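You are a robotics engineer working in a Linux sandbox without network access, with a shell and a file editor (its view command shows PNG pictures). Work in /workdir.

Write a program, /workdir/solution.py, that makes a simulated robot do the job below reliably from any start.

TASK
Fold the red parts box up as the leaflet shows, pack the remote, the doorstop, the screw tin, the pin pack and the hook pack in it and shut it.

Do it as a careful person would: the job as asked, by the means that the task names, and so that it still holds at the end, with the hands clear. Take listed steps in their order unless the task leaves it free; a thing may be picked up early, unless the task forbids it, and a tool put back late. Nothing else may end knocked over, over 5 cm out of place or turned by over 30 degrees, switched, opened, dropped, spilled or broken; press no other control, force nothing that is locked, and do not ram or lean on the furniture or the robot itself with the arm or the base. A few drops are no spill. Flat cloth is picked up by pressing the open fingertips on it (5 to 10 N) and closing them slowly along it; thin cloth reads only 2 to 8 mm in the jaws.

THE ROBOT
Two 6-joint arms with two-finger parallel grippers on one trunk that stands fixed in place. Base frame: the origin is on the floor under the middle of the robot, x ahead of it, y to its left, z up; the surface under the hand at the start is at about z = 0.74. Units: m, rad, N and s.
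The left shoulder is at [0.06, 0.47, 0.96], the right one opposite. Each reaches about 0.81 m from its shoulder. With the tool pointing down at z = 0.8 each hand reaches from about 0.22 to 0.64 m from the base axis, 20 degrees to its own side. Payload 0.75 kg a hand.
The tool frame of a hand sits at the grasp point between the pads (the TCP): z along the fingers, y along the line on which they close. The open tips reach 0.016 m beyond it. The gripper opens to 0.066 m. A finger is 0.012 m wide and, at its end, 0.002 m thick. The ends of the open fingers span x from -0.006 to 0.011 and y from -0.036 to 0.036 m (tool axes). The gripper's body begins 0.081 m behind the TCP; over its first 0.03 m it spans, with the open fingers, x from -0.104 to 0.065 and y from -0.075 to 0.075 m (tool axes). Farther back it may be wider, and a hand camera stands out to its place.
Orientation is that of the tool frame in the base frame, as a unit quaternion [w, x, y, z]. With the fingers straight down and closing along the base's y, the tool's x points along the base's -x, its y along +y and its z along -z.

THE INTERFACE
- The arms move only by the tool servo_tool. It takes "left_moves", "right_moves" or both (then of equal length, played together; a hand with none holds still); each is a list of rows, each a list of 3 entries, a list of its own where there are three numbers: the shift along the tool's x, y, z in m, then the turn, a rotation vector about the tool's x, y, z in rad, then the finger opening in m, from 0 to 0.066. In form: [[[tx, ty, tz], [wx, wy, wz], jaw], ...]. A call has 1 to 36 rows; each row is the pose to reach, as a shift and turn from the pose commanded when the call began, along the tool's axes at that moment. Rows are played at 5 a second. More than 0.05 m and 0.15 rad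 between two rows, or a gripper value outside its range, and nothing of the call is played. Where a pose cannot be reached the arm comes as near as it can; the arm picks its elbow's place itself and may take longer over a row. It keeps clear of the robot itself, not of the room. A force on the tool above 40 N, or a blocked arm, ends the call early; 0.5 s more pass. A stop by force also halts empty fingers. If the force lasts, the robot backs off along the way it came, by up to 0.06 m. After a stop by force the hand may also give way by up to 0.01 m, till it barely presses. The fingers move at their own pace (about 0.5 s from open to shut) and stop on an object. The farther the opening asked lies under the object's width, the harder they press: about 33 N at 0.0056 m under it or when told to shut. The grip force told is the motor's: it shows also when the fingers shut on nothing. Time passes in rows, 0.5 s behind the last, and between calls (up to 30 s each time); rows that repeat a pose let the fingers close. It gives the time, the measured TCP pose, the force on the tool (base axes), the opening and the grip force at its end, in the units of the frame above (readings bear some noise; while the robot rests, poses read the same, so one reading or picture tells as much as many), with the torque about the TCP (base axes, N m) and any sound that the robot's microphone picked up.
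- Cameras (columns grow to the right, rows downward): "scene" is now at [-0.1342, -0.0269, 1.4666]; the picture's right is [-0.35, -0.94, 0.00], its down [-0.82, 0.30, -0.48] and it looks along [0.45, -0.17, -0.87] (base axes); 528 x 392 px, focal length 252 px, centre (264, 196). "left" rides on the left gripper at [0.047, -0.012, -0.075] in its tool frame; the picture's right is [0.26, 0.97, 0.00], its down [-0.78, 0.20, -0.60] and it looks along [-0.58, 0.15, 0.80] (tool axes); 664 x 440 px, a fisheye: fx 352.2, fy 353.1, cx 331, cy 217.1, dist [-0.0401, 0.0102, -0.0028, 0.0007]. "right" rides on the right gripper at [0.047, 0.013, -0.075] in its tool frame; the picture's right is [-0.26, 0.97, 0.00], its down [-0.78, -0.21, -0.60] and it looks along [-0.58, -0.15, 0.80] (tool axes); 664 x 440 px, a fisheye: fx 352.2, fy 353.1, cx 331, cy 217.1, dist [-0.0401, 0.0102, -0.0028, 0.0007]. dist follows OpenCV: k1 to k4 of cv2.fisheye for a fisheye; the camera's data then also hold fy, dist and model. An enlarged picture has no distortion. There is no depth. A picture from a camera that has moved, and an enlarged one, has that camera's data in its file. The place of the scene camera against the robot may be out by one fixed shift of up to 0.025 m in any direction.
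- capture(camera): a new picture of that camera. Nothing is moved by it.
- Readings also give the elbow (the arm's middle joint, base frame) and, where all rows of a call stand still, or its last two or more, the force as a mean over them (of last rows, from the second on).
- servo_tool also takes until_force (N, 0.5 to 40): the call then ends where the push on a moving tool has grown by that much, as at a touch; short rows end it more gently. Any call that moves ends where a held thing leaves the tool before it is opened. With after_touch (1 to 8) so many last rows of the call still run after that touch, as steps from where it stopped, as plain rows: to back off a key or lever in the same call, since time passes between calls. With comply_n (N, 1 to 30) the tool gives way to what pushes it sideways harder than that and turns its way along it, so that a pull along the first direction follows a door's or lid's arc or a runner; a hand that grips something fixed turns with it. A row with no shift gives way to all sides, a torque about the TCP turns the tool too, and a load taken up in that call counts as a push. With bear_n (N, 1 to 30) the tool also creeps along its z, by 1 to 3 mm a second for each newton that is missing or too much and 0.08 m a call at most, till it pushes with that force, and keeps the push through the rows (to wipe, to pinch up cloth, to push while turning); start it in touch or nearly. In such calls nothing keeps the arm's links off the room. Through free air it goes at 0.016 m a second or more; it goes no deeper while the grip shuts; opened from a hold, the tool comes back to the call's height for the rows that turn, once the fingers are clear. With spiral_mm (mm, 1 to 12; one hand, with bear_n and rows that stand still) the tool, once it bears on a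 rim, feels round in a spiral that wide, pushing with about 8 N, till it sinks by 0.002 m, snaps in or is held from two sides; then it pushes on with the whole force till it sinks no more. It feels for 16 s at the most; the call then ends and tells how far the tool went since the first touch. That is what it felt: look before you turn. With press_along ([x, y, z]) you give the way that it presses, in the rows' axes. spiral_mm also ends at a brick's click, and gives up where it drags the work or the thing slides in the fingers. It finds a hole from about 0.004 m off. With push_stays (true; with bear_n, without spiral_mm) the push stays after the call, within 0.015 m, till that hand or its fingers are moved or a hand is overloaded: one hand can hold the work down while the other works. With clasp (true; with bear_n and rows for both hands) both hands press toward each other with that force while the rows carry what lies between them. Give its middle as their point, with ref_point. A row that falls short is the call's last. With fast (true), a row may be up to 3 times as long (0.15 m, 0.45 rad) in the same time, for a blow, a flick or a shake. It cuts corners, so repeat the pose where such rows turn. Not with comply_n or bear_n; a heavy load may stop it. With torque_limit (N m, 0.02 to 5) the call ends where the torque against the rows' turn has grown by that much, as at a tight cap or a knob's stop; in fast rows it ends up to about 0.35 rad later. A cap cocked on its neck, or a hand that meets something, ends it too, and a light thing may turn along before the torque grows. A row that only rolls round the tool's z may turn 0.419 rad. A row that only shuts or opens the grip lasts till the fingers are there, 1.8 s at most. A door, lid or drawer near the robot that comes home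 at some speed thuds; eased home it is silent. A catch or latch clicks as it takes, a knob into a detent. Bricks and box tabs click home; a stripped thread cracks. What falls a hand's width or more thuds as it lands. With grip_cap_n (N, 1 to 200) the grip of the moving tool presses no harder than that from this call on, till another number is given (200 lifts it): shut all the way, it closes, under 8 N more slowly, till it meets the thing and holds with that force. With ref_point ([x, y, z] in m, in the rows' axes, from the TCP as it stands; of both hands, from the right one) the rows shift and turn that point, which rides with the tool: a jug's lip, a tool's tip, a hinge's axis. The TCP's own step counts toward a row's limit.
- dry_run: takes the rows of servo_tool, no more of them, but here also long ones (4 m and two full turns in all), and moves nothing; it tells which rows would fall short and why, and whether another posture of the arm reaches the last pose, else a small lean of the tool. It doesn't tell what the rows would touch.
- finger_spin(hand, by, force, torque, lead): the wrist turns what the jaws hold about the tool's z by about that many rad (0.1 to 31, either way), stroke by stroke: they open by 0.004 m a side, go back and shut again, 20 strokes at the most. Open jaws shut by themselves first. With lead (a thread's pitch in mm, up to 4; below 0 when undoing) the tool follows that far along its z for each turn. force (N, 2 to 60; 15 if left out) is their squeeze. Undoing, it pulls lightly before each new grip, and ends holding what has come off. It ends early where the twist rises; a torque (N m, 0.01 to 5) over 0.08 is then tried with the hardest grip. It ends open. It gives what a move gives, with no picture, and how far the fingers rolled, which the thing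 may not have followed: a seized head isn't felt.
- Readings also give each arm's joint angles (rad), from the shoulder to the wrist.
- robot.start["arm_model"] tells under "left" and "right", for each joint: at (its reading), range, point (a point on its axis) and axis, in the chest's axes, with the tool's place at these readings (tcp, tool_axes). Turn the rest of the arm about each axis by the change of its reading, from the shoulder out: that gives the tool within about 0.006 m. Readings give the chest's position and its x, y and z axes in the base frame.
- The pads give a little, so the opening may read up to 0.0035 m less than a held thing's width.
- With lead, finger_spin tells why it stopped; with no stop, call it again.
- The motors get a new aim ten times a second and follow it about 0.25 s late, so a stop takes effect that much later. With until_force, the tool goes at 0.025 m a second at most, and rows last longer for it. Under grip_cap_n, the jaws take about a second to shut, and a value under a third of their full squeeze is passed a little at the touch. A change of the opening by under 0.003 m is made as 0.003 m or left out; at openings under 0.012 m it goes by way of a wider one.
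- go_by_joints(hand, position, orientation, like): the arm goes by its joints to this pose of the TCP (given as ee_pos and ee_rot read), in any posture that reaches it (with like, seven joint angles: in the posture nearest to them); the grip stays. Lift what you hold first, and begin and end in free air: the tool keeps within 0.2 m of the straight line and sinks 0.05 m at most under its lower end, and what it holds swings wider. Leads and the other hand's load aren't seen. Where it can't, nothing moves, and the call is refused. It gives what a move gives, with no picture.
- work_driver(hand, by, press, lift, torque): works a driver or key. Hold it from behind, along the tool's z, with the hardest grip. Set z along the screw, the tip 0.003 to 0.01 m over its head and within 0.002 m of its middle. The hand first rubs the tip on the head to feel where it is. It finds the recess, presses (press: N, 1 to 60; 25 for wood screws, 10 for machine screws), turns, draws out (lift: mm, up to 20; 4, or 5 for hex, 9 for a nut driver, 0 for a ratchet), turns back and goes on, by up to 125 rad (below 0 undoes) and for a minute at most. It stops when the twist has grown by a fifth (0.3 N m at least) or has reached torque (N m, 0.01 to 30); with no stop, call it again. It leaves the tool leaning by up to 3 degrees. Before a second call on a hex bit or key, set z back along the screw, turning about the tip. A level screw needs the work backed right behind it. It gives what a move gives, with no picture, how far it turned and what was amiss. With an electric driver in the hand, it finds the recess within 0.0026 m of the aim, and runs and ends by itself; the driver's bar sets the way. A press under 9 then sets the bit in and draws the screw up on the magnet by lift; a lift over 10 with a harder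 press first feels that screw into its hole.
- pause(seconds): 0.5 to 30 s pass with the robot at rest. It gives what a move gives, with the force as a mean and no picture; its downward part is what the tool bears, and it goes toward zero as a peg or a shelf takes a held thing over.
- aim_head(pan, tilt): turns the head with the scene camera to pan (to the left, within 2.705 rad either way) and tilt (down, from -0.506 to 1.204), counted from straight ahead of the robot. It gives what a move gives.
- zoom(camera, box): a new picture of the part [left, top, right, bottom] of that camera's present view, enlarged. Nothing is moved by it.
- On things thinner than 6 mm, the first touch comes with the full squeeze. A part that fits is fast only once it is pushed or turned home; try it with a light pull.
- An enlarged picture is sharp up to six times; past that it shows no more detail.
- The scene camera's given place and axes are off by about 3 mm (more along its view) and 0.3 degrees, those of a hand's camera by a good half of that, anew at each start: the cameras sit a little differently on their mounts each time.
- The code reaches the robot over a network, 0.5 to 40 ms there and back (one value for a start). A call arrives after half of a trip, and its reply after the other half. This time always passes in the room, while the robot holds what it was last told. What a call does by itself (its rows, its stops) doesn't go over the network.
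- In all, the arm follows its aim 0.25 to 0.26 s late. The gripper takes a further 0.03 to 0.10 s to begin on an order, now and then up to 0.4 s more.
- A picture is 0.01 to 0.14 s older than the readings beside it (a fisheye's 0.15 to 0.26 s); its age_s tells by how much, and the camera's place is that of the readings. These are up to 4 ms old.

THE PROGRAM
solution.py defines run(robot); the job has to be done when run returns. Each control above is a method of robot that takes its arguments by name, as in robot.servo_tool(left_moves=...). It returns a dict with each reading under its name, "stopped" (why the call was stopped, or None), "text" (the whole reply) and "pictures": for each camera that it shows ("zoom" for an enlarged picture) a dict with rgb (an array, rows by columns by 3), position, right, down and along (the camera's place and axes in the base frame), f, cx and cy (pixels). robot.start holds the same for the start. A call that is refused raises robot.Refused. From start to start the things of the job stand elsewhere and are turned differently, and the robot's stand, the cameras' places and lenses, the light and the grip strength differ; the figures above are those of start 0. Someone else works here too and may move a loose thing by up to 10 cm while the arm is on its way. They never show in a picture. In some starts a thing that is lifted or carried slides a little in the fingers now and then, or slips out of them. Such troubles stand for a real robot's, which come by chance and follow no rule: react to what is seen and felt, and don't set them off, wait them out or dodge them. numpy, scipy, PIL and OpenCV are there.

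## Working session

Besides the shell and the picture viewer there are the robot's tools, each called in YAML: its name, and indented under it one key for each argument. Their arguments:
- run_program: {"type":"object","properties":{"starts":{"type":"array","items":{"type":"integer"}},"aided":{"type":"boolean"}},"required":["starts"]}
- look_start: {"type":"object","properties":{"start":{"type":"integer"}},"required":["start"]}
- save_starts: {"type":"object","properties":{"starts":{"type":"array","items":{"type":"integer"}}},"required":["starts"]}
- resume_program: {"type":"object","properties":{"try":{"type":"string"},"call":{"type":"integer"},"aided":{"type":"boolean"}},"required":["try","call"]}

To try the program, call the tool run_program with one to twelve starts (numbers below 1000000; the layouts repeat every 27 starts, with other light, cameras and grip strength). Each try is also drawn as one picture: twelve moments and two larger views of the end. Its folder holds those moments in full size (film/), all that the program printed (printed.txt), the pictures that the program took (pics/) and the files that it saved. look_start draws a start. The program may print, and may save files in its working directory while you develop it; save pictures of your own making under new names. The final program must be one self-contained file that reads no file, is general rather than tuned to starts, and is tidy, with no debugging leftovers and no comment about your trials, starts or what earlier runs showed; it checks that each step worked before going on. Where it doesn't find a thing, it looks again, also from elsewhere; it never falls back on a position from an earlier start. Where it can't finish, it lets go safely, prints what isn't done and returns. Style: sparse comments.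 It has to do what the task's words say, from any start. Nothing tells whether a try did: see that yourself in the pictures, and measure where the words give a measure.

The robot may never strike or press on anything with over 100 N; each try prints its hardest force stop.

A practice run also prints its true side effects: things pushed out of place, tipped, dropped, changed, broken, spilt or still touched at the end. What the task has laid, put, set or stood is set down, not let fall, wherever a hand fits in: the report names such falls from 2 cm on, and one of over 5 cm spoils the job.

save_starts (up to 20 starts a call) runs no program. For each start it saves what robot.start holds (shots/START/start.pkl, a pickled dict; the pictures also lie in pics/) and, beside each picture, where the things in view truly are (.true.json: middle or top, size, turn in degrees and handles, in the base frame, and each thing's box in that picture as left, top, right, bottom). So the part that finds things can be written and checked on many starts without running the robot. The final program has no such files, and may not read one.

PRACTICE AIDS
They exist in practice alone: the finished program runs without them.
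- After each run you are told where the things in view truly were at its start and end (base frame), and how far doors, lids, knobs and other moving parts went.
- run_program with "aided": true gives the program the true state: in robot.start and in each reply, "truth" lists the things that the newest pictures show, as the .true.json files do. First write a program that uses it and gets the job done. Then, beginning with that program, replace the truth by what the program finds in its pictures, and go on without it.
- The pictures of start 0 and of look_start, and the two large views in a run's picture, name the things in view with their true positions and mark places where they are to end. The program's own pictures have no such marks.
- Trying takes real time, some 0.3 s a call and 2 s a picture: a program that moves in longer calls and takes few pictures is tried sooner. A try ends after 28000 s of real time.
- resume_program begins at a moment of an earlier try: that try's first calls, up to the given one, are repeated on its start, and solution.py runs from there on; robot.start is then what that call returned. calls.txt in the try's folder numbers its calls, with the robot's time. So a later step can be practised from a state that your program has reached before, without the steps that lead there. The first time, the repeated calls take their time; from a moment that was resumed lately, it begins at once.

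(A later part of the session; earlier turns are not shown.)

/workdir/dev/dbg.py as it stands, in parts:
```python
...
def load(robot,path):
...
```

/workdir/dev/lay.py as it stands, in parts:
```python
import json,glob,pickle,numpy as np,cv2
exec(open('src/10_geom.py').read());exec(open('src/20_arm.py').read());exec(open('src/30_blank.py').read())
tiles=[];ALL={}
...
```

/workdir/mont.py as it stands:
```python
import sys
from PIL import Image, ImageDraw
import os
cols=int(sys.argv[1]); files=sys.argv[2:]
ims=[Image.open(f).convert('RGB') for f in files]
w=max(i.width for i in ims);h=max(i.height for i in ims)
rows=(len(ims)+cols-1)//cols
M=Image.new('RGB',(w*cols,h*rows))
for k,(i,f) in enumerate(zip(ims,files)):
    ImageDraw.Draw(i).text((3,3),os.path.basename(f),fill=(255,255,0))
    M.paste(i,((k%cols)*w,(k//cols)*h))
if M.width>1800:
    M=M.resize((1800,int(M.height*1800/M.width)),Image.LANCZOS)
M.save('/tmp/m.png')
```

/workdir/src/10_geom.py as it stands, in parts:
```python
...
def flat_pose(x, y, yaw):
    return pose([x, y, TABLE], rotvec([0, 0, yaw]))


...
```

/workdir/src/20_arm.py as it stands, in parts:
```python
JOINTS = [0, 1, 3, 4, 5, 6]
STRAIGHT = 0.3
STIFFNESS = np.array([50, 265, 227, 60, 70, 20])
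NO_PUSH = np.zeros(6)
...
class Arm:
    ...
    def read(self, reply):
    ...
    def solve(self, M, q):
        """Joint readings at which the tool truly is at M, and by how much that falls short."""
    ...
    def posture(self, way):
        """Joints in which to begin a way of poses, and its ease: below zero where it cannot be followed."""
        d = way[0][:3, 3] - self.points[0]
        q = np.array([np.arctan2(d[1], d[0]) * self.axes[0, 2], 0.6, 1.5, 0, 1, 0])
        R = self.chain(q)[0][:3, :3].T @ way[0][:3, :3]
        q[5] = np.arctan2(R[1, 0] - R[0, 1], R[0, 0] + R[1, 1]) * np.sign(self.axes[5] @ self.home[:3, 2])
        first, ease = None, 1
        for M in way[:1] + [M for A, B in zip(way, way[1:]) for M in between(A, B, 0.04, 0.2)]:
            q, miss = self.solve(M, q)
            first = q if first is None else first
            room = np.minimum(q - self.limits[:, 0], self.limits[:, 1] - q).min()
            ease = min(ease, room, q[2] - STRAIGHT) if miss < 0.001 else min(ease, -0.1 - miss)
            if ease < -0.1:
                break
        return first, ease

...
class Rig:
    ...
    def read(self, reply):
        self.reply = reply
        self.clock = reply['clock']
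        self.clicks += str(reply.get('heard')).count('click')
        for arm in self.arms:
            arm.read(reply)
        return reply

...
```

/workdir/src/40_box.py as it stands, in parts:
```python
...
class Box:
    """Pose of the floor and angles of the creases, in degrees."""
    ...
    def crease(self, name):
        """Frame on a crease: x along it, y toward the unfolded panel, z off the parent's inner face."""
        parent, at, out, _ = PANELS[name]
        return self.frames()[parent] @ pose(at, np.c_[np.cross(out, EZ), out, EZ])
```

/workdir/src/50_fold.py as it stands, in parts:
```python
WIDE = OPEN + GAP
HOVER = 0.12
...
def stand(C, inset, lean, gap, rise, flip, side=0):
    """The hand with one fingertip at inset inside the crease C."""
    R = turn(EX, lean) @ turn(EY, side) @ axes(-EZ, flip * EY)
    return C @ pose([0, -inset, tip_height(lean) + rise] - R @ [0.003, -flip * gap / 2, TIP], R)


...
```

resume_program:
  try: "047_start4"
  call: 336
  aided: true

```text
start 4: the program crashed; ended at 1015 s after 225 calls; force stops 2, the hardest at 47 N; side effects: parts box lid is still touched; picture: runs/053_start4/film.png
truly, at the start (base frame, m): red parts box middle [0.404, -0.175, 0.741], turned 174.0 degrees; remote middle [0.368, 0.081, 0.749], turned 91.0 degrees; red parts box inside top [0.404, -0.177, 0.743], turned 174.0 degrees; doorstop middle [0.33, 0.168, 0.751], turned -145.0 degrees; screw tin middle [0.478, 0.163, 0.75], turned -118.0 degrees; pin pack middle [0.584, 0.048, 0.75], turned 72.0 degrees; hook pack middle [0.697, 0.181, 0.75], turned 92.0 degrees; red parts box right side middle [0.277, -0.162, 0.741], turned to 0.0 degrees (shut 90.0, open 0.0); red parts box right front ear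 middle [0.289, -0.045, 0.741], turned to -0.0 degrees (shut 90.0, open 0.0); red parts box front wall middle [0.416, -0.057, 0.741], turned to -0.0 degrees (shut 90.0, open 0.0); red parts box right back ear middle [0.265, -0.279, 0.741], turned to 0.0 degrees (shut 90.0, open 0.0); red parts box back wall middle [0.393, -0.293, 0.741], turned to -0.0 degrees (shut 90.0, open 0.0); red parts box wall top middle [0.419, -0.027, 0.741], turned to -0.0 degrees (shut 90.0, open 0.0); red parts box inner wall middle [0.422, 0.002, 0.741], turned to -0.0 degrees (shut 90.0, open 0.0); red parts box left side middle [0.532, -0.188, 0.741], turned to 0.0 degrees (shut 90.0, open 0.0); red parts box left front ear middle [0.544, -0.071, 0.741], turned to -0.0 degrees (shut 90.0, open 0.0)
truly, at the end (base frame, m): red parts box middle [0.388, -0.014, 0.741], turned -176.0 degrees; remote middle [0.367, 0.098, 0.749], turned 94.0 degrees; red parts box inside top [0.388, -0.016, 0.743], turned -176.0 degrees; doorstop middle [0.33, 0.168, 0.751], turned -145.0 degrees; screw tin middle [0.478, 0.163, 0.75], turned -118.0 degrees; pin pack middle [0.584, 0.048, 0.75], turned 72.0 degrees; hook pack middle [0.697, 0.181, 0.75], turned 92.0 degrees; red parts box lid middle [0.393, -0.076, 0.876], turned to 18.7 degrees (shut 90.0, open 0.0); red parts box back wall middle [0.395, -0.105, 0.768], turned to 90.5 degrees (shut 90.0, open 0.0); red parts box left back ear middle [0.467, -0.096, 0.769], turned to 91.5 degrees (shut 90.0, open 0.0); red parts box left lid wing middle [0.498, -0.05, 0.874], turned to 62.7 degrees (shut 90.0, open 0.0); red parts box right back ear middle [0.322, -0.106, 0.768], turned to 91.5 degrees (shut 90.0, open 0.0); red parts box right lid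 wing middle [0.291, -0.063, 0.873], turned to 81.1 degrees (shut 90.0, open 0.0); red parts box lid flap middle [0.389, -0.029, 0.947], turned to 101.1 degrees (shut 90.0, open 0.0); red parts box left side middle [0.49, -0.007, 0.768], turned to 88.6 degrees (shut 90.0, open 0.0); red parts box right side middle [0.287, -0.021, 0.768], turned to 89.7 degrees (shut 90.0, open 0.0)
truly, parts that move: red parts box right side turns from 90 (shut) to 0 (open) degrees: 0 at the start, 0 to 91.5 on the way, 89.7 at the end; red parts box right front ear turns from 90 (shut) to 0 (open) degrees: -0 at the start, -0 to 89.6 on the way, 89.6 at the end; red parts box front wall turns from 90 (shut) to 0 (open) degrees: -0 at the start, -0 to 90.5 on the way, 89.7 at the end; red parts box right back ear turns from 90 (shut) to 0 (open) degrees: 0 at the start, 0 to 91.6 on the way, 91.5 at the end; red parts box back wall turns from 90 (shut) to 0 (open) degrees: -0 at the start, -0.8 to 90.6 on the way, 90.5 at the end; red parts box wall top turns from 90 (shut) to 0 (open) degrees: -0 at the start, -0 to 80.7 on the way, 73.9 at the end; red parts box inner wall turns from 90 (shut) to 0 (open) degrees: -0 at the start, -0 to 119.9 on the way, 105 at the end; red parts box left side turns from 90 (shut) to 0 (open) degrees: 0 at the start, 0 to 88.8 on the way, 88.6 at the end
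0.2] rot [ 0. -0.  0.] F [-7.3 -7.6  0. ] w 0.0501 0.1
   TRUTH box [0.387, -0.019, 0.741] yaw -175.0 tilt 0; lid=20; lid flap=84; left lid wing=63; right lid wing=81; back wall=68; left back ear=89; right back ear=90; left side=89; right side=90
(90, np.float64(60.0)) t=1010 r tip [ 393.9 -125.3  878.9] off [ 0.7 -1.   1.2] rot [ 0.  -0.4 -0. ] F [-9.  -8.3 -0.3] w 0.0501 0.1
   TRUTH box [0.387, -0.019, 0.742] yaw -176.0 tilt 0; lid=21; lid flap=84; left lid wing=63; right lid wing=81; back wall=75; left back ear=89; right back ear=90; left side=89; right side=90
(90, np.float64(72.0)) t=1012 r tip [ 393.1 -110.9  849.4] off [ 0.9 -0.9  1.7] rot [ 0.2 -0.4  0.2] F [-8.5 -9.9  0.6] w 0.0501 0.1
   TRUTH box [0.387, -0.018, 0.741] yaw -176.0 tilt 0; lid=24; back wall=80; left lid wing=63; lid flap=84; right lid wing=81; left back ear=89; right back ear=90; left side=89; right side=90
(90, np.float64(84.0)) t=1013 r tip [396.3 -99.3 827. ] off [ 4.6  3.  11.5] rot [ 0.8 -1.   0.4] F [-8.5 -9.4 12.4] w 0.0501 0.0
   TRUTH box [0.387, -0.016, 0.741] yaw -176.0 tilt 0; lid=19; back wall=90; left back ear=90; right back ear=90; left lid wing=63; right lid wing=81; lid flap=94; left side=89; right side=90
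(90, np.float64(90.0)) t=1014 r tip [399.5 -97.8 826.3] off [ 7.9  3.2 27.2] rot [ 1.3 -1.9  0.2] F [ 1.2 -1.4 36.9] w 0.051 2.8
   TRUTH box [0.388, -0.014, 0.741] yaw -176.0 tilt 0; lid=19; back wall=91; left back ear=91; left lid wing=63; right back ear=92; right lid wing=81; lid flap=98; left side=89; right side=90
STOP 561 servo_tool stopped in row 3 (right hand): the force on the tool passed its limit at 47 N (the readings are from after the stop); the commanded pose is now the measured one
Traceback (most recent call last):
  File "solution.py", line 1151, in run
    shut_lid(rig,box);park(rig,R)
    ~~~~~~~~^^^^^^^^^
  File "solution.py", line 1032, in shut_lid
    rig.move(arm, [(way[-1], 0.05, pushing(way[-1], p, -f * EZ))] * 4)
    ~~~~~~~~^^^^^^^^^^^^^^^^^^^^^^^^^^^^^^^^^^^^^^^^^^^^^^^^^^^^^^^^^^
  File "solution.py", line 388, in move
    raise Stopped(why)
<run_path>.Stopped: stopped in row 3 (right hand): the force on the tool passed its limit at 47 N (the readings are from after the stop); the commanded pose is now the measured one
```

```bash
cd /workdir && grep -v "^touch\|^pinch\|^want\|^left  " runs/053_start4/printed.txt | cut -c1-230 | head -75; ls runs/053_start4/pics | grep png | tail -20
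```

```text
15       t=647 l tip [-81.7  -1.1  58. ] off [-1.7  1.9  0.1] rot [0.4 0.2 0. ] F [-0.4  1.7 22.4] w 0.0028 0.2
[0.396, -0.16, 0.741] 0/0 front=90 inner=117 top=62
22       t=648 l tip [-81.9  -1.6  56.9] off [-1.9  1.4 -1. ] rot [ 0.1  0.2 -0.1] F [  4.5 -12.6  28. ] w 0.0025 0.1
[0.396, -0.16, 0.741] 0/0 front=90 inner=108 top=72
28       t=650 l tip [-82.2  -1.2  56.5] off [-2.2  1.8 -1.4] rot [ 0.2  0.2 -0.1] F [-0.2  1.8 30.3] w 0.002 0.0
[0.395, -0.16, 0.742] 0/0 front=90 inner=104 top=76
NOTE 345 heard: click, click ['heard']
34       t=651 l tip [-82.6  -0.7  55.8] off [-2.6  2.3 -2.1] rot [ 0.4  0.3 -0.1] F [-5.8 17.4 33.5] w 0.0014 0.1 heard: click, click
[0.395, -0.16, 0.742] 0/0 back=-1 front=90 inner=100 top=81
[ 0.389 -0.16 ] -0.0 front=90 top=79 inner=100
CHECKPOINT locked call 351
STOP 365 servo_tool stopped in row 15 (right hand): the force on the tool passed its limit at 40 N (the readings are from after the stop); the commanded pose is now the measured one
[ 0.391 -0.139] 0.1 flap=34
[ 0.392 -0.135] 0.1 flap=62
[ 0.393 -0.128] 0.1 flap=95
[ 0.394 -0.129] 0.2 flap=103
CHECKPOINT flap call 396
NOTE 405 right hand out of reach, approached as far as the arm can: row 4 (row 4: the arm can't take that pose from this posture; short by 0.003 m and 0.035 rad) ['stops so far']
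[ 0.386 -0.126] -1.5 flap=103 far wing=17
NOTE 417 right hand out of reach, approached as far as the arm can: row 9 (row 9: the arm can't take that pose from this posture; short by 0.004 m and 0.035 rad) ['stops so far']
NOTE 418 right hand out of reach, approached as far as the arm can: row 6 (row 6: the arm can't take that pose from this posture; short by 0.003 m and 0.052 rad) ['stops so far']
[ 0.373 -0.126] -0.7 flap=103 far wing=39
NOTE 429 right hand out of reach, approached as far as the arm can: row 9 (row 9: the arm can't take that pose from this posture; short by 0.004 m and 0.035 rad) ['stops so far']
NOTE 430 right hand out of reach, approached as far as the arm can: row 6 (row 6: the arm can't take that pose from this posture; short by 0.003 m and 0.052 rad) ['stops so far']
[ 0.367 -0.122] -3.4 flap=103 far wing=42
[ 0.365 -0.122] -3.8 flap=103 far wing=63
NOTE 449 right hand out of reach, approached as far as the arm can: row 7 (row 7: the arm can't take that pose from this posture; short by 0.003 m and 0.035 rad) ['stops so far']
[ 0.355 -0.119] -4.2 flap=103 far wing=57
NOTE 461 right hand out of reach, approached as far as the arm can: row 7 (row 7: the arm can't take that pose from this posture; short by 0.003 m and 0.035 rad) ['stops so far']
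[ 0.339 -0.115] -3.0 flap=103 far wing=55
CHECKPOINT farwing call 466
[ 0.401 -0.174] 6.0 flap=103 far wing=55
[ 0.409 -0.173] 6.1 flap=103 near wing=61 far wing=55
[ 0.413 -0.173] 5.9 flap=103 near wing=92 far wing=55
[ 0.392 -0.177] 0.9 flap=103 near wing=92 far wing=55
CHECKPOINT wings call 513
   TRUTH box [0.397, -0.177, 0.742] yaw -179.0 tilt 0; lid flap=103; right lid wing=92; left lid wing=55
hold tilt 15 0.08809443925216298
hold     t=955 l tip [-104.3   47.3   32.2] off [-2.1 -0.6  0.3] rot [-0.1  0.2 -0.4] F [  6.6 -15.5  13.8] w 0.002 25.0
   TRUTH box [0.397, -0.177, 0.742] yaw -179.0 tilt 0; right side=89; inner wall=105; wall top=74; front wall=90; right back ear=89; left side=89; left back ear=89; right lid wing=92
(array([0.1118, 0.4599, 1.6186, 0.013 , 1.0344, 1.7153]), np.float64(0.20252373097630638)) [ 0.0156 -0.9999 -0.001 ]
(array([ 0.1275,  0.466 ,  1.6081,  0.0059,  1.0415, -1.4071]), np.float64(0.16713598188193246)) [-0.0156  0.9999  0.001 ]
lift     t=964 r tip [ 503.5 -406.2  802.4] off [-2.5 -1.1 -4.1] rot [-0.1  0.6  0.4] F [-0.4 -0.5 -8.5] w 0.0022 15.2
[0.4, -0.172, 0.752] 3/6 fw=82 flap=103 lid=1
lift     t=966 r tip [ 506.4 -375.4  856.1] off [ 1.  -8.5 -0.5] rot [-0.3  0.  -0.6] F [-11.1  -6.5  -0.3] w 0.0022 15.1
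[0.403, -0.167, 0.758] 6/9 fw=79 flap=103 lid=8
lift     t=968 r tip [ 507.6 -321.5  888.4] off [ 3.  -9.7  1.5] rot [-0.3 -0.3 -1.1] F [-12.1  -9.8  -1.4] w 0.0022 15.3
[0.405, -0.164, 0.751] 7/6 fw=81 flap=103 lid=8
lift     t=970 r tip [ 508.2 -256.9  894.9] off [ 4.6 -7.7  2.6] rot [-0.  -0.5 -1. ] F [-14.1 -16.    0.8] w 0.0022 14.8
[0.405, -0.163, 0.744] 7/2 fw=83 flap=103 lid=8
[ 0.396 -0.17 ] 4.0 lid=-1 flap=103 near wing=92 far wing=63
CHECKPOINT raised call 531
(array([-0.368 ,  0.6836,  1.9044,  0.7593,  1.0126,  0.6305]), np.float64(0.5381270546368936)) [ 0.0536 -0.7642 -0.6428]
(array([-0.3538,  0.6685,  1.9121,  0.7591,  1.0086, -2.4958]), np.float64(0.5531845917612278)) [-0.0536  0.7642  0.6428]
(np.float64(12.77142857142857), 0) t=990 r tip [ 416.5 -465.3  783.5] off [-0.6 -0.9 -2. ] rot [-0.2  0.5  0.2] F [ 8.8 -2.4 -6.9] w 0.0501 0.0
   TRUTH box [0.4, -0.17, 0.742] yaw -177.0 tilt 0; lid flap=84; right side=90; lid=-2; inner wall=105; wall top=74; front wall=90; right lid wing=92; left lid wing=63; right back ear=89
(np.float64(38.51428571428571), 0) t=993 r tip [ 413.  -426.2  869.2] off [-1.4 -0.5 -1.8] rot [-0.3  0.4 -0.1] F [ 7.  -3.1 -5.6] w 0.0501 0.4
   TRUTH box [0.4, -0.17, 0.742] yaw -177.0 tilt 0; lid flap=84; right side=90; lid=2; inner wall=105; wall top=74; front wall=90; right lid wing=92; left lid wing=63; right back ear=89
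(np.float64(64.25714285714285), 0) t=995 r tip [ 409.  -354.9  929.5] off [-0.4 -1.  -1.6] rot [0.  0.2 0.1] F [ 1.2 -1.  -6.1] w 0.0501 0.0
   TRUTH box [0.4, -0.17, 0.742] yaw -177.0 tilt 1; lid flap=84; right side=90; lid=6; inner wall=105; wall top=74; front wall=90; left lid wing=63; right lid wing=92; right back ear=89
(np.float64(90.0), 0) t=998 r tip [ 404.  -264.4  953.5] off [ 1.  -1.3 -0.4] rot [ 0.   0.1 -0.4] F [-2.5 -3.1 -3.3] w 0.0501 0.1
   TRUTH box [0.4, -0.17, 0.742] yaw -177.0 tilt 0; lid flap=84; right side=90; lid=9; inner wall=105; wall top=74; front wall=90; left lid wing=63; right lid wing=92; right back ear=89
(90, np.float64(12.0)) t=999 r tip [ 402.1 -233.1  949.9] off [ 1.4 -2.9 -1.2] rot [-0.2 -0.1 -0.2] F [-7.1 -4.9 -1.5] w 0.0501 0.1
   TRUTH box [0.4, -0.17, 0.742] yaw -177.0 tilt 0; lid flap=84; right side=90; lid=12; inner wall=105; wall top=74; front wall=90; right lid wing=92; left lid wing=63; right back ear=90
(90, np.float64(24.0)) t=1001 r tip [ 400.7 -201.3  941.1] off [ 2.2 -2.7 -0.5] rot [-0.1 -0.1 -0.5] F [-8.1 -5.   0. ] w 0.0501 0.1
   TRUTH box [0.4, -0.17, 0.742] yaw -177.0 tilt 0; lid flap=84; right side=90; lid=23; inner wall=105; wall top=74; front wall=90; right lid wing=92; left lid wing=63; right back ear=90
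(90, np.float64(36.0)) t=1002 r tip [ 399.2 -173.   925.6] off [ 2.8 -3.4 -0.1] rot [-0.1  0.  -0.5] F [-7.2 -6.5 -0.9] w 0.0501 0.0
   TRUTH box [0.4, -0.17, 0.742] yaw -177.0 tilt 0; lid flap=84; right front ear=90; right side=90; lid=35; right lid wing=84; inner wall=105; wall top=74; front wall=90; left lid wing=63
(90, np.float64(48.0)) t=1009 r tip [ 395.1 -145.8  903.8] off [ 0.5 -1.4 -0.2] rot [ 0. -0.  0.] F [-7.3 -7.6  0. ] w 0.0501 0.1
   TRUTH box [0.387, -0.019, 0.741] yaw -175.0 tilt 0; lid=20; lid flap=84; left lid wing=63; right lid wing=81; back wall=68; left back ear=89; right back ear=90; left side=89; right side=90
(90, np.float64(60.0)) t=1010 r tip [ 393.9 -125.3  878.9] off [ 0.7 -1.   1.2] rot [ 0.  -0.4 -0. ] F [-9.  -8.3 -0.3] w 0.0501 0.1
   TRUTH box [0.387, -0.019, 0.742] yaw -176.0 tilt 0; lid=21; lid flap=84; left lid wing=63; right lid wing=81; back wall=75; left back ear=89; right back ear=90; left side=89; right side=90
(90, np.float64(72.0)) t=1012 r tip [ 393.1 -110.9  849.4] off [ 0.9 -0.9  1.7] rot [ 0.2 -0.4  0.2] F [-8.5 -9.9  0.6] w 0.0501 0.1
   TRUTH box [0.387, -0.018, 0.741] yaw -176.0 tilt 0; lid=24; back wall=80; left lid wing=63; lid flap=84; right lid wing=81; left back ear=89; right back ear=90; left side=89; right side=90
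(90, np.float64(84.0)) t=1013 r tip [396.3 -99.3 827. ] off [ 4.6  3.  11.5] rot [ 0.8 -1.   0.4] F [-8.5 -9.4 12.4] w 0.0501 0.0
566_zoom.png
567_zoom.png
574_zoom.png
575_zoom.png
577_zoom.png
581_zoom.png
594_zoom.png
595_zoom.png
599_zoom.png
601_zoom.png
603_zoom.png
605_zoom.png
607_zoom.png
609_zoom.png
611_zoom.png
616_zoom.png
618_zoom.png
620_zoom.png
622_zoom.png
624_zoom.png
```

```bash
cd /workdir && python3 mont.py 3 runs/053_start4/pics/{577,581,595,601,605,609,611,616,622}_zoom.png
```

```text
(no output)
```

View /tmp/m.png

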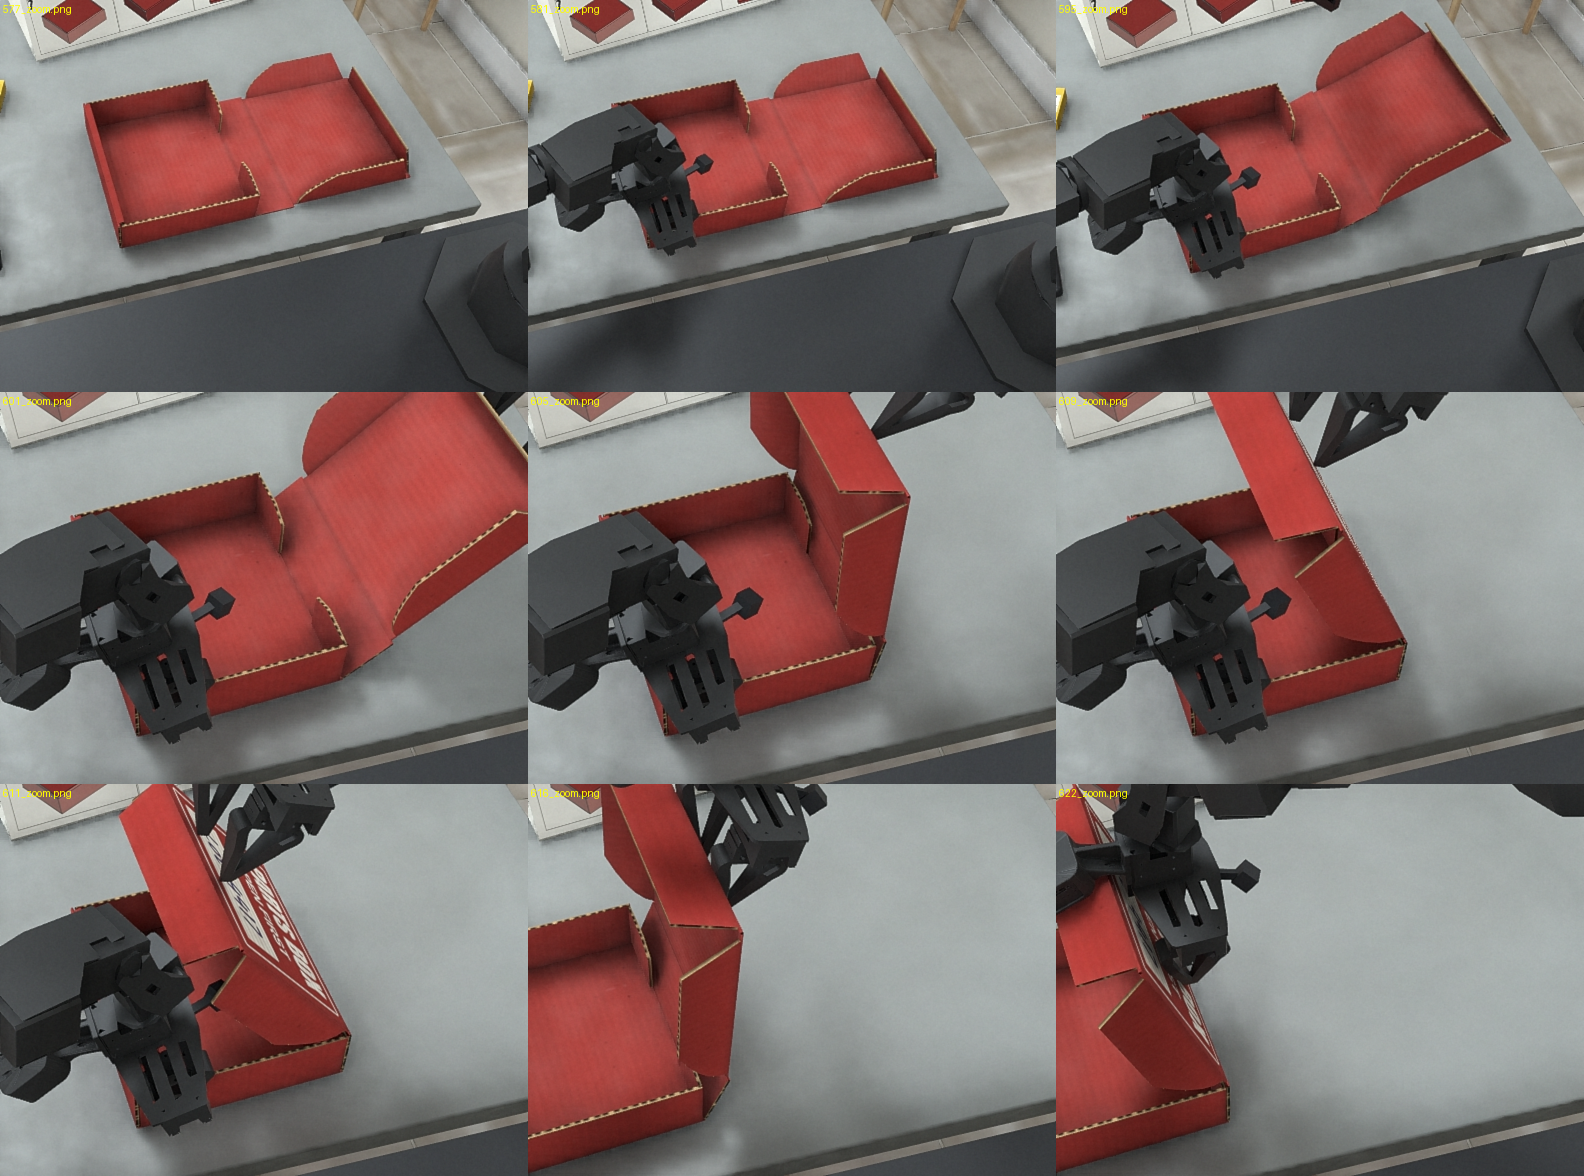

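```bash
cd /workdir && sed -n 11,50p runs/053_start4/printed.txt | cut -c1-200; grep -n "^54[5-9]\|^55[0-3]" runs/053_start4/trace.txt | cut -c1-230; sed -n '/^36[0-8] /p' runs/053_start4/trace.txt | cut -c1-200
```

```text
CHECKPOINT locked call 351
touch                  anchor [ -0.  -18.1   2.1] rot [-0.1 -0.1 -0.3] Fz 31.1 w 0.0661 0.0 | [0.394, -0.16, 0.742] 0/0 
pinch -2.5 0 0.0602    anchor [  0.1 -12.7   1.7] rot [-0.   0.  -0.3] Fz 25.6 w 0.0582 12.2 | [0.395, -0.162, 0.742] 0/0 
want 52/36/0.0516      anchor [ 0.5 -6.6  1.9] rot [-0.3  0.1 -1.2] Fz 25.0 w 0.0476 7.2 | [0.396, -0.159, 0.742] -1/0 flap=44
pinch -1.0 21 0.0544   anchor [ -0.9 -16.5   1.7] rot [-0.1  0.1  0.7] Fz 25.3 w 0.0493 7.7 | [0.395, -0.15, 0.742] 0/0 flap=18
want 72/36/0.0446      anchor [ -1.9 -14.2   1.9] rot [-0.4  0.4 -0.2] Fz 24.1 w 0.0428 6.8 | [0.395, -0.15, 0.742] 0/0 flap=59
pinch -1.0 30 0.0508   anchor [ -1.4 -18.4   1.7] rot [-0.3  0.1  0.5] Fz 25.2 w 0.0434 5.7 | [0.393, -0.145, 0.742] 0/0 flap=27
STOP 365 servo_tool stopped in row 15 (right hand): the force on the tool passed its limit at 40 N (the readings are from after the stop); the commanded pose is now the measured one
left                   anchor [ -6.1 -68.1 103.5] rot [-0.6  0.9  0.2] Fz -6.7 w 0.0661 0.0 | [0.396, -0.138, 0.742] 0/0 flap=34
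[ 0.391 -0.139] 0.1 flap=34
touch                  anchor [  2.6 -24.5   1.1] rot [-0.2 -0.4 -0. ] Fz 25.7 w 0.0655 0.0 | [0.396, -0.138, 0.742] 0/0 flap=34
pinch -1.0 34 0.0578   anchor [  2.5 -24.5   0.9] rot [-0.4 -0.3 -0. ] Fz 31.0 w 0.049 2.9 | [0.396, -0.138, 0.742] 0/0 flap=51
want 115/40/0.0255     anchor [  2.5 -24.7   1. ] rot [-0.5 -0.5 -0. ] Fz 29.2 w 0.0238 0.0 | [0.396, -0.138, 0.742] 0/0 flap=119
left                   anchor [ -0.8 -25.  120.6] rot [ 0.1 -0.1  0.2] Fz -7.2 w 0.0566 0.1 | [0.397, -0.135, 0.742] 0/0 flap=62
[ 0.392 -0.135] 0.1 flap=62
touch                  anchor [  2.7 -38.4   0.8] rot [-0.1 -0.4  0.1] Fz 27.0 w 0.0652 0.1 | [0.397, -0.135, 0.742] 0/0 flap=62
want 160/40/0.0120     anchor [  2.6 -36.4   0.9] rot [-0.2 -0.9 -0.4] Fz 27.5 w 0.0109 0.0 | [0.397, -0.134, 0.742] 0/0 flap=163
left                   anchor [  0.3 -40.3 121.3] rot [ 0.  -0.1 -0.2] Fz -7.4 w 0.0647 0.2 | [0.398, -0.128, 0.742] 0/0 flap=95
[ 0.393 -0.128] 0.1 flap=95
touch                  anchor [  2.4 -49.    1.1] rot [-0.1 -0.3 -0. ] Fz 29.0 w 0.0641 0.0 | [0.398, -0.128, 0.741] 0/0 flap=95
want 175/7/0.0169      anchor [  2.2 -51.7   3.3] rot [-0.1  0.1  0.5] Fz 19.2 w 0.0174 1.8 | [0.398, -0.128, 0.742] 0/0 flap=172
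left                   anchor [ -0.9 -50.4 121.2] rot [0.1 0.  0.2] Fz -7.3 w 0.0591 0.0 | [0.399, -0.128, 0.742] 0/0 flap=103
[ 0.394 -0.129] 0.2 flap=103
CHECKPOINT flap call 396
touch                  anchor [  1.4 -15.9   1.5] rot [-0.1 -0.3 -0.1] Fz 22.9 w 0.0633 0.1 | [0.399, -0.128, 0.742] 0/0 flap=103
pinch -2.5 0 0.0602    anchor [  1.2 -15.4   1.3] rot [ 0.6 -0.2 -0. ] Fz 16.1 w 0.0585 12.7 | [0.399, -0.128, 0.742] 0/0 fw=1 flap=103
want 52/36/0.0520      anchor [  1.  -17.7   1.4] rot [-1.4  0.1  0. ] Fz 13.1 w 0.042 0.0 | [0.393, -0.127, 0.742] -1/0 fw=17 flap=103
NOTE 405 right hand out of reach, approached as far as the arm can: row 4 (row 4: the arm can't take that pose from this posture; short by 0.003 m and 0.035 rad) ['stops so far']
left                   anchor [  0.6 -96.8 111.8] rot [34.7  1.   0.2] Fz -4.1 w 0.0661 0.0 | [0.39, -0.126, 0.742] -2/0 fw=17 flap=103
[ 0.386 -0.126] -1.5 flap=103 far wing=17
touch                  anchor [ -0.  -21.    1.3] rot [-0.4  0.2 -0.1] Fz 27.4 w 0.0661 0.0 | [0.39, -0.126, 0.742] -2/0 fw=17 flap=103
pinch -1.0 17 0.0592   anchor [ -0.2 -21.    1.3] rot [-0.   0.2 -0.2] Fz 15.5 w 0.0608 7.3 | [0.39, -0.126, 0.742] -2/0 fw=18 flap=103
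want 71/36/0.0486      anchor [ -0.3 -20.1   1.7] rot [-0.5  0.7 -0.3] Fz 13.9 w 0.0448 6.8 | [0.383, -0.125, 0.742] -2/0 fw=62 flap=103
pinch -1.0 30 0.0543   anchor [ -1.  -21.9   1.2] rot [-1.  -0.2  0.4] Fz 22.7 w 0.0468 3.8 | [0.381, -0.125, 0.742] -2/0 fw=32 flap=103
NOTE 417 right hand out of reach, approached as far as the arm can: row 9 (row 9: the arm can't take that pose from this posture; short by 0.004 m and 0.035 rad) ['stops so far']
want 115/40/0.0206     anchor [ -0.5 -21.    1.7] rot [-11.8   0.2  -0.6] Fz 7.0 w 0.0361 2.6 | [0.381, -0.125, 0.742] -2/0 fw=71 flap=103
NOTE 418 right hand out of reach, approached as far as the arm can: row 6 (row 6: the arm can't take that pose from this posture; short by 0.003 m and 0.052 rad) ['stops so far']
left                   anchor [ -3.4 -57.5 132.6] rot [25.1  1.8 -0.4] Fz -3.1 w 0.0504 0.1 | [0.378, -0.126, 0.742] -1/0 fw=39 flap=103
[ 0.373 -0.126] -0.7 flap=103 far wing=39
touch                  anchor [  1.7 -26.3   1.3] rot [-0.1 -0.3  0.2] Fz 26.3 w 0.0661 0.0 | [0.378, -0.126, 0.742] -1/0 fw=39 flap=103
163:546 t=1002 servo r n=4 p=[ 405. -176.  941.] z=[ 0.    0.38 -0.92] w=0.0501 0.0 F=[-7.2, -6.5, -0.9] | [0.4, -0.17, 0.742] 3/0 fw=63 flap=84 lid=35 nw=84
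164:548 t=1004 servo l n=4 p=[ 291. -129.  777.] z=[ 0.04 -0.27 -0.96] w=0.03 0.0 F=[7.5, -19.3, -2.7] | [0.399, -0.163, 0.741] 4/0 fw=63 flap=84 lid=34 nw=83
165:549 t=1005 servo l n=5 p=[ 289. -117.  877.] z=[ 0.04 -0.28 -0.96] w=0.03 0.0 F=[1.7, -1.5, -6.9] | [0.384, -0.022, 0.745] 4/2 back=61 fw=63 flap=83 lid=17 nw=80
166:550 t=1008 go_by l n=0 p=[ 224.  420. 1079.] z=[ 0.04 -0.   -1.  ] w=0.03 0.1 F=[4.9, -1.6, 2.7] | [0.387, -0.019, 0.742] 5/0 back=62 fw=63 flap=84 lid=18 nw=81
167:551 t=1009 servo r n=4 p=[ 401. -147.  919.] z=[ 0.    0.29 -0.96] w=0.0501 0.1 F=[-7.3, -7.6, 0.0] | [0.387, -0.019, 0.741] 5/0 back=68 fw=63 flap=84 lid=20 nw=81
168:553 t=1010 servo r n=4 p=[ 399. -124.  894.] z=[ 0.01  0.19 -0.98] w=0.0501 0.1 F=[-9.0, -8.3, -0.3] | [0.387, -0.019, 0.742] 4/0 back=74 fw=63 flap=84 lid=21 nw=81
360 t=675 servo r n=9 p=[ 399. -493.  758.] z=[ 0.03  0.02 -1.  ] w=0.0641 0.1 F=[-4.7, -1.8, 23.3] | [0.395, -0.15, 0.742] 0/0 flap=18
361 t=676 servo r n=5 p=[ 399. -486.  758.] z=[ 0.03  0.03 -1.  ] w=0.0493 7.7 F=[-4.1, -1.1, 25.3] | [0.395, -0.15, 0.742] 0/0 flap=18
362 t=680 servo r n=16 p=[ 397. -469.  766.] z=[ 0.01 -0.56 -0.83] w=0.0428 6.8 F=[-4.6, -6.6, 24.1] | [0.395, -0.15, 0.742] 0/0 flap=59
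363 t=683 servo r n=9 p=[ 400. -492.  758.] z=[ 0.03  0.02 -1.  ] w=0.0658 0.0 F=[-4.8, -1.2, 20.5] | [0.393, -0.145, 0.742] 0/0 flap=27
364 t=684 servo r n=5 p=[ 400. -481.  758.] z=[ 0.03  0.03 -1.  ] w=0.0434 5.7 F=[2.1, 0.2, 25.2] | [0.393, -0.145, 0.742] 0/0 flap=27
365 t=688 servo r n=16 p=[ 397. -463.  766.] z=[ 0.   -0.62 -0.78] w=0.0342 8.0 F=[0.7, 2.9, 7.2] | [0.394, -0.144, 0.742] 0/0 flap=71
366 t=689 servo r n=3 p=[ 400. -470.  774.] z=[-0.   -0.63 -0.78] w=0.0636 0.0 F=[-9.0, -4.6, 16.2] | [0.396, -0.142, 0.741] 0/0 flap=34
367 t=691 servo r n=7 p=[ 400. -423.  876.] z=[ 0.02 -0.61 -0.79] w=0.0661 0.0 F=[0.0, -0.8, -6.7] | [0.396, -0.138, 0.742] 0/0 flap=34
```

```bash
cd /workdir && python3 - <<'E'
a=open('src/20_arm.py').read()
a=a.replace("ease = min(ease, room, q[2] - STRAIGHT) if","ease = min(ease, room, q[2] - STRAIGHT, abs(q[4]) - WRIST_STRAIGHT) if")
a=a.replace("STRAIGHT = 0.3\n","STRAIGHT, WRIST_STRAIGHT = 0.3, 0.15\n")
open('src/20_arm.py','w').write(a)
E
cat > /tmp/t2.py <<'E'
import glob
src=''.join(open(f).read() for f in sorted(glob.glob('/workdir/src/*.py')))+open('/workdir/dev/dbg.py').read()
exec(src)
class Dummy:
    start=None;Refused=Exception
rig,x=load(Dummy(),'/workdir/runs/047_start4/ck_moved.pkl');L,R=rig.arms
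for name,cs in (('far wing',((.39,-.177,0),(.39,-.14,0),(.40,-.177,6),(.37,-.177,0),(.40,-.177,12))),('near wing',((.39,-.177,0),(.40,-.177,6),(.40,-.177,12))),('flap',((.39,-.177,0),(.40,-.177,6))),('far',((.39,-.255,0),)),('near',((.39,-.255,0),)),('front',((.39,-.255,0),)),('inner',((.39,-.255,0),))):
 for c in cs:
  C=Box(flat_pose(c[0],c[1],np.radians(c[2]))).crease(name);o=[]
  for k in (0,.3,-.3,.5,-.5):
    best=[]
    for flip in (1,-1):
        way=[stand(C,.016,0,WIDE,HOVER,flip)]+[stand(C,.016,l,.05,0,flip,k*max(l,0)) for l in (-5,10,20,25,30,35,40)]
        q,e=R.posture(way)
        qs=[]
        for M in way: q,_=R.solve(M,q);qs.append(q)
        best.append((round(float(e),2),np.round(np.array(qs)[-1,3:5],2).tolist()))
    o.append(max(best))
  print(name,c,o)
E
python3 /tmp/t2.py
```

```text
far wing (0.39, -0.177, 0) [(-0.1, [-2.78, 0.3]), (-0.03, [2.55, 0.37]), (0.11, [-2.03, 0.43]), (0.08, [2.17, 0.48]), (0.21, [-1.74, 0.56])]
far wing (0.39, -0.14, 0) [(-0.04, [-2.52, 0.3]), (-0.08, [2.76, 0.34]), (0.16, [-1.84, 0.46]), (0.03, [2.34, 0.45]), (0.27, [-1.59, 0.6])]
far wing (0.4, -0.177, 6) [(-0.11, [0.12, -0.26]), (0.03, [2.2, 0.33]), (0.06, [-2.08, 0.34]), (0.17, [1.88, 0.47]), (0.19, [-1.79, 0.49])]
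far wing (0.37, -0.177, 0) [(-0.08, [-2.8, 0.34]), (-0.04, [2.61, 0.41]), (0.09, [-2.08, 0.45]), (0.06, [2.23, 0.51]), (0.2, [-1.78, 0.58])]
far wing (0.4, -0.177, 12) [(-0.12, [2.78, 0.16]), (0.11, [1.88, 0.34]), (0.03, [-2.15, 0.27]), (0.24, [1.64, 0.5]), (0.15, [-1.84, 0.42])]
near wing (0.39, -0.177, 0) [(0.05, [0.09, 1.23]), (0.05, [-0.04, 1.26]), (0.05, [0.24, 1.22]), (0.05, [-0.13, 1.29]), (0.05, [0.33, 1.22])]
near wing (0.4, -0.177, 6) [(0.12, [0.02, 1.32]), (0.12, [-0.12, 1.33]), (0.12, [0.17, 1.32]), (0.12, [-0.21, 1.34]), (0.12, [0.26, 1.33])]
near wing (0.4, -0.177, 12) [(0.17, [-0.04, 1.38]), (0.17, [-0.18, 1.37]), (0.17, [0.11, 1.4]), (0.17, [-0.28, 1.37]), (0.17, [0.2, 1.43])]
flap (0.39, -0.177, 0) [(0.39, [-0.83, 0.94]), (0.35, [-1.12, 0.8]), (0.41, [-0.64, 1.13]), (0.3, [-1.37, 0.75]), (0.41, [-0.54, 1.26])]
flap (0.4, -0.177, 6) [(0.48, [-0.87, 0.93]), (0.41, [-1.17, 0.77]), (0.51, [-0.68, 1.14]), (0.32, [-1.44, 0.7]), (0.47, [-0.59, 1.29])]
far (0.39, -0.255, 0) [(0.17, [-1.65, 0.37]), (-0.04, [-2.55, 0.23]), (0.39, [-1.29, 0.61]), (-0.14, [2.63, 0.19]), (0.4, [-1.16, 0.79])]
near (0.39, -0.255, 0) [(0.25, [0.35, 1.3]), (0.25, [0.21, 1.41]), (0.25, [0.51, 1.21]), (0.25, [0.12, 1.49]), (0.25, [0.63, 1.16])]
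front (0.39, -0.255, 0) [(0.38, [1.29, 0.61]), (0.51, [1.03, 0.85]), (0.17, [1.82, 0.43]), (0.48, [0.93, 1.03]), (0.06, [2.34, 0.41])]
inner (0.39, -0.255, 0) [(0.37, [1.27, 0.56]), (0.38, [1.03, 0.82]), (0.14, [1.8, 0.35]), (0.38, [0.95, 1.01]), (0.0, [2.42, 0.3])]
```

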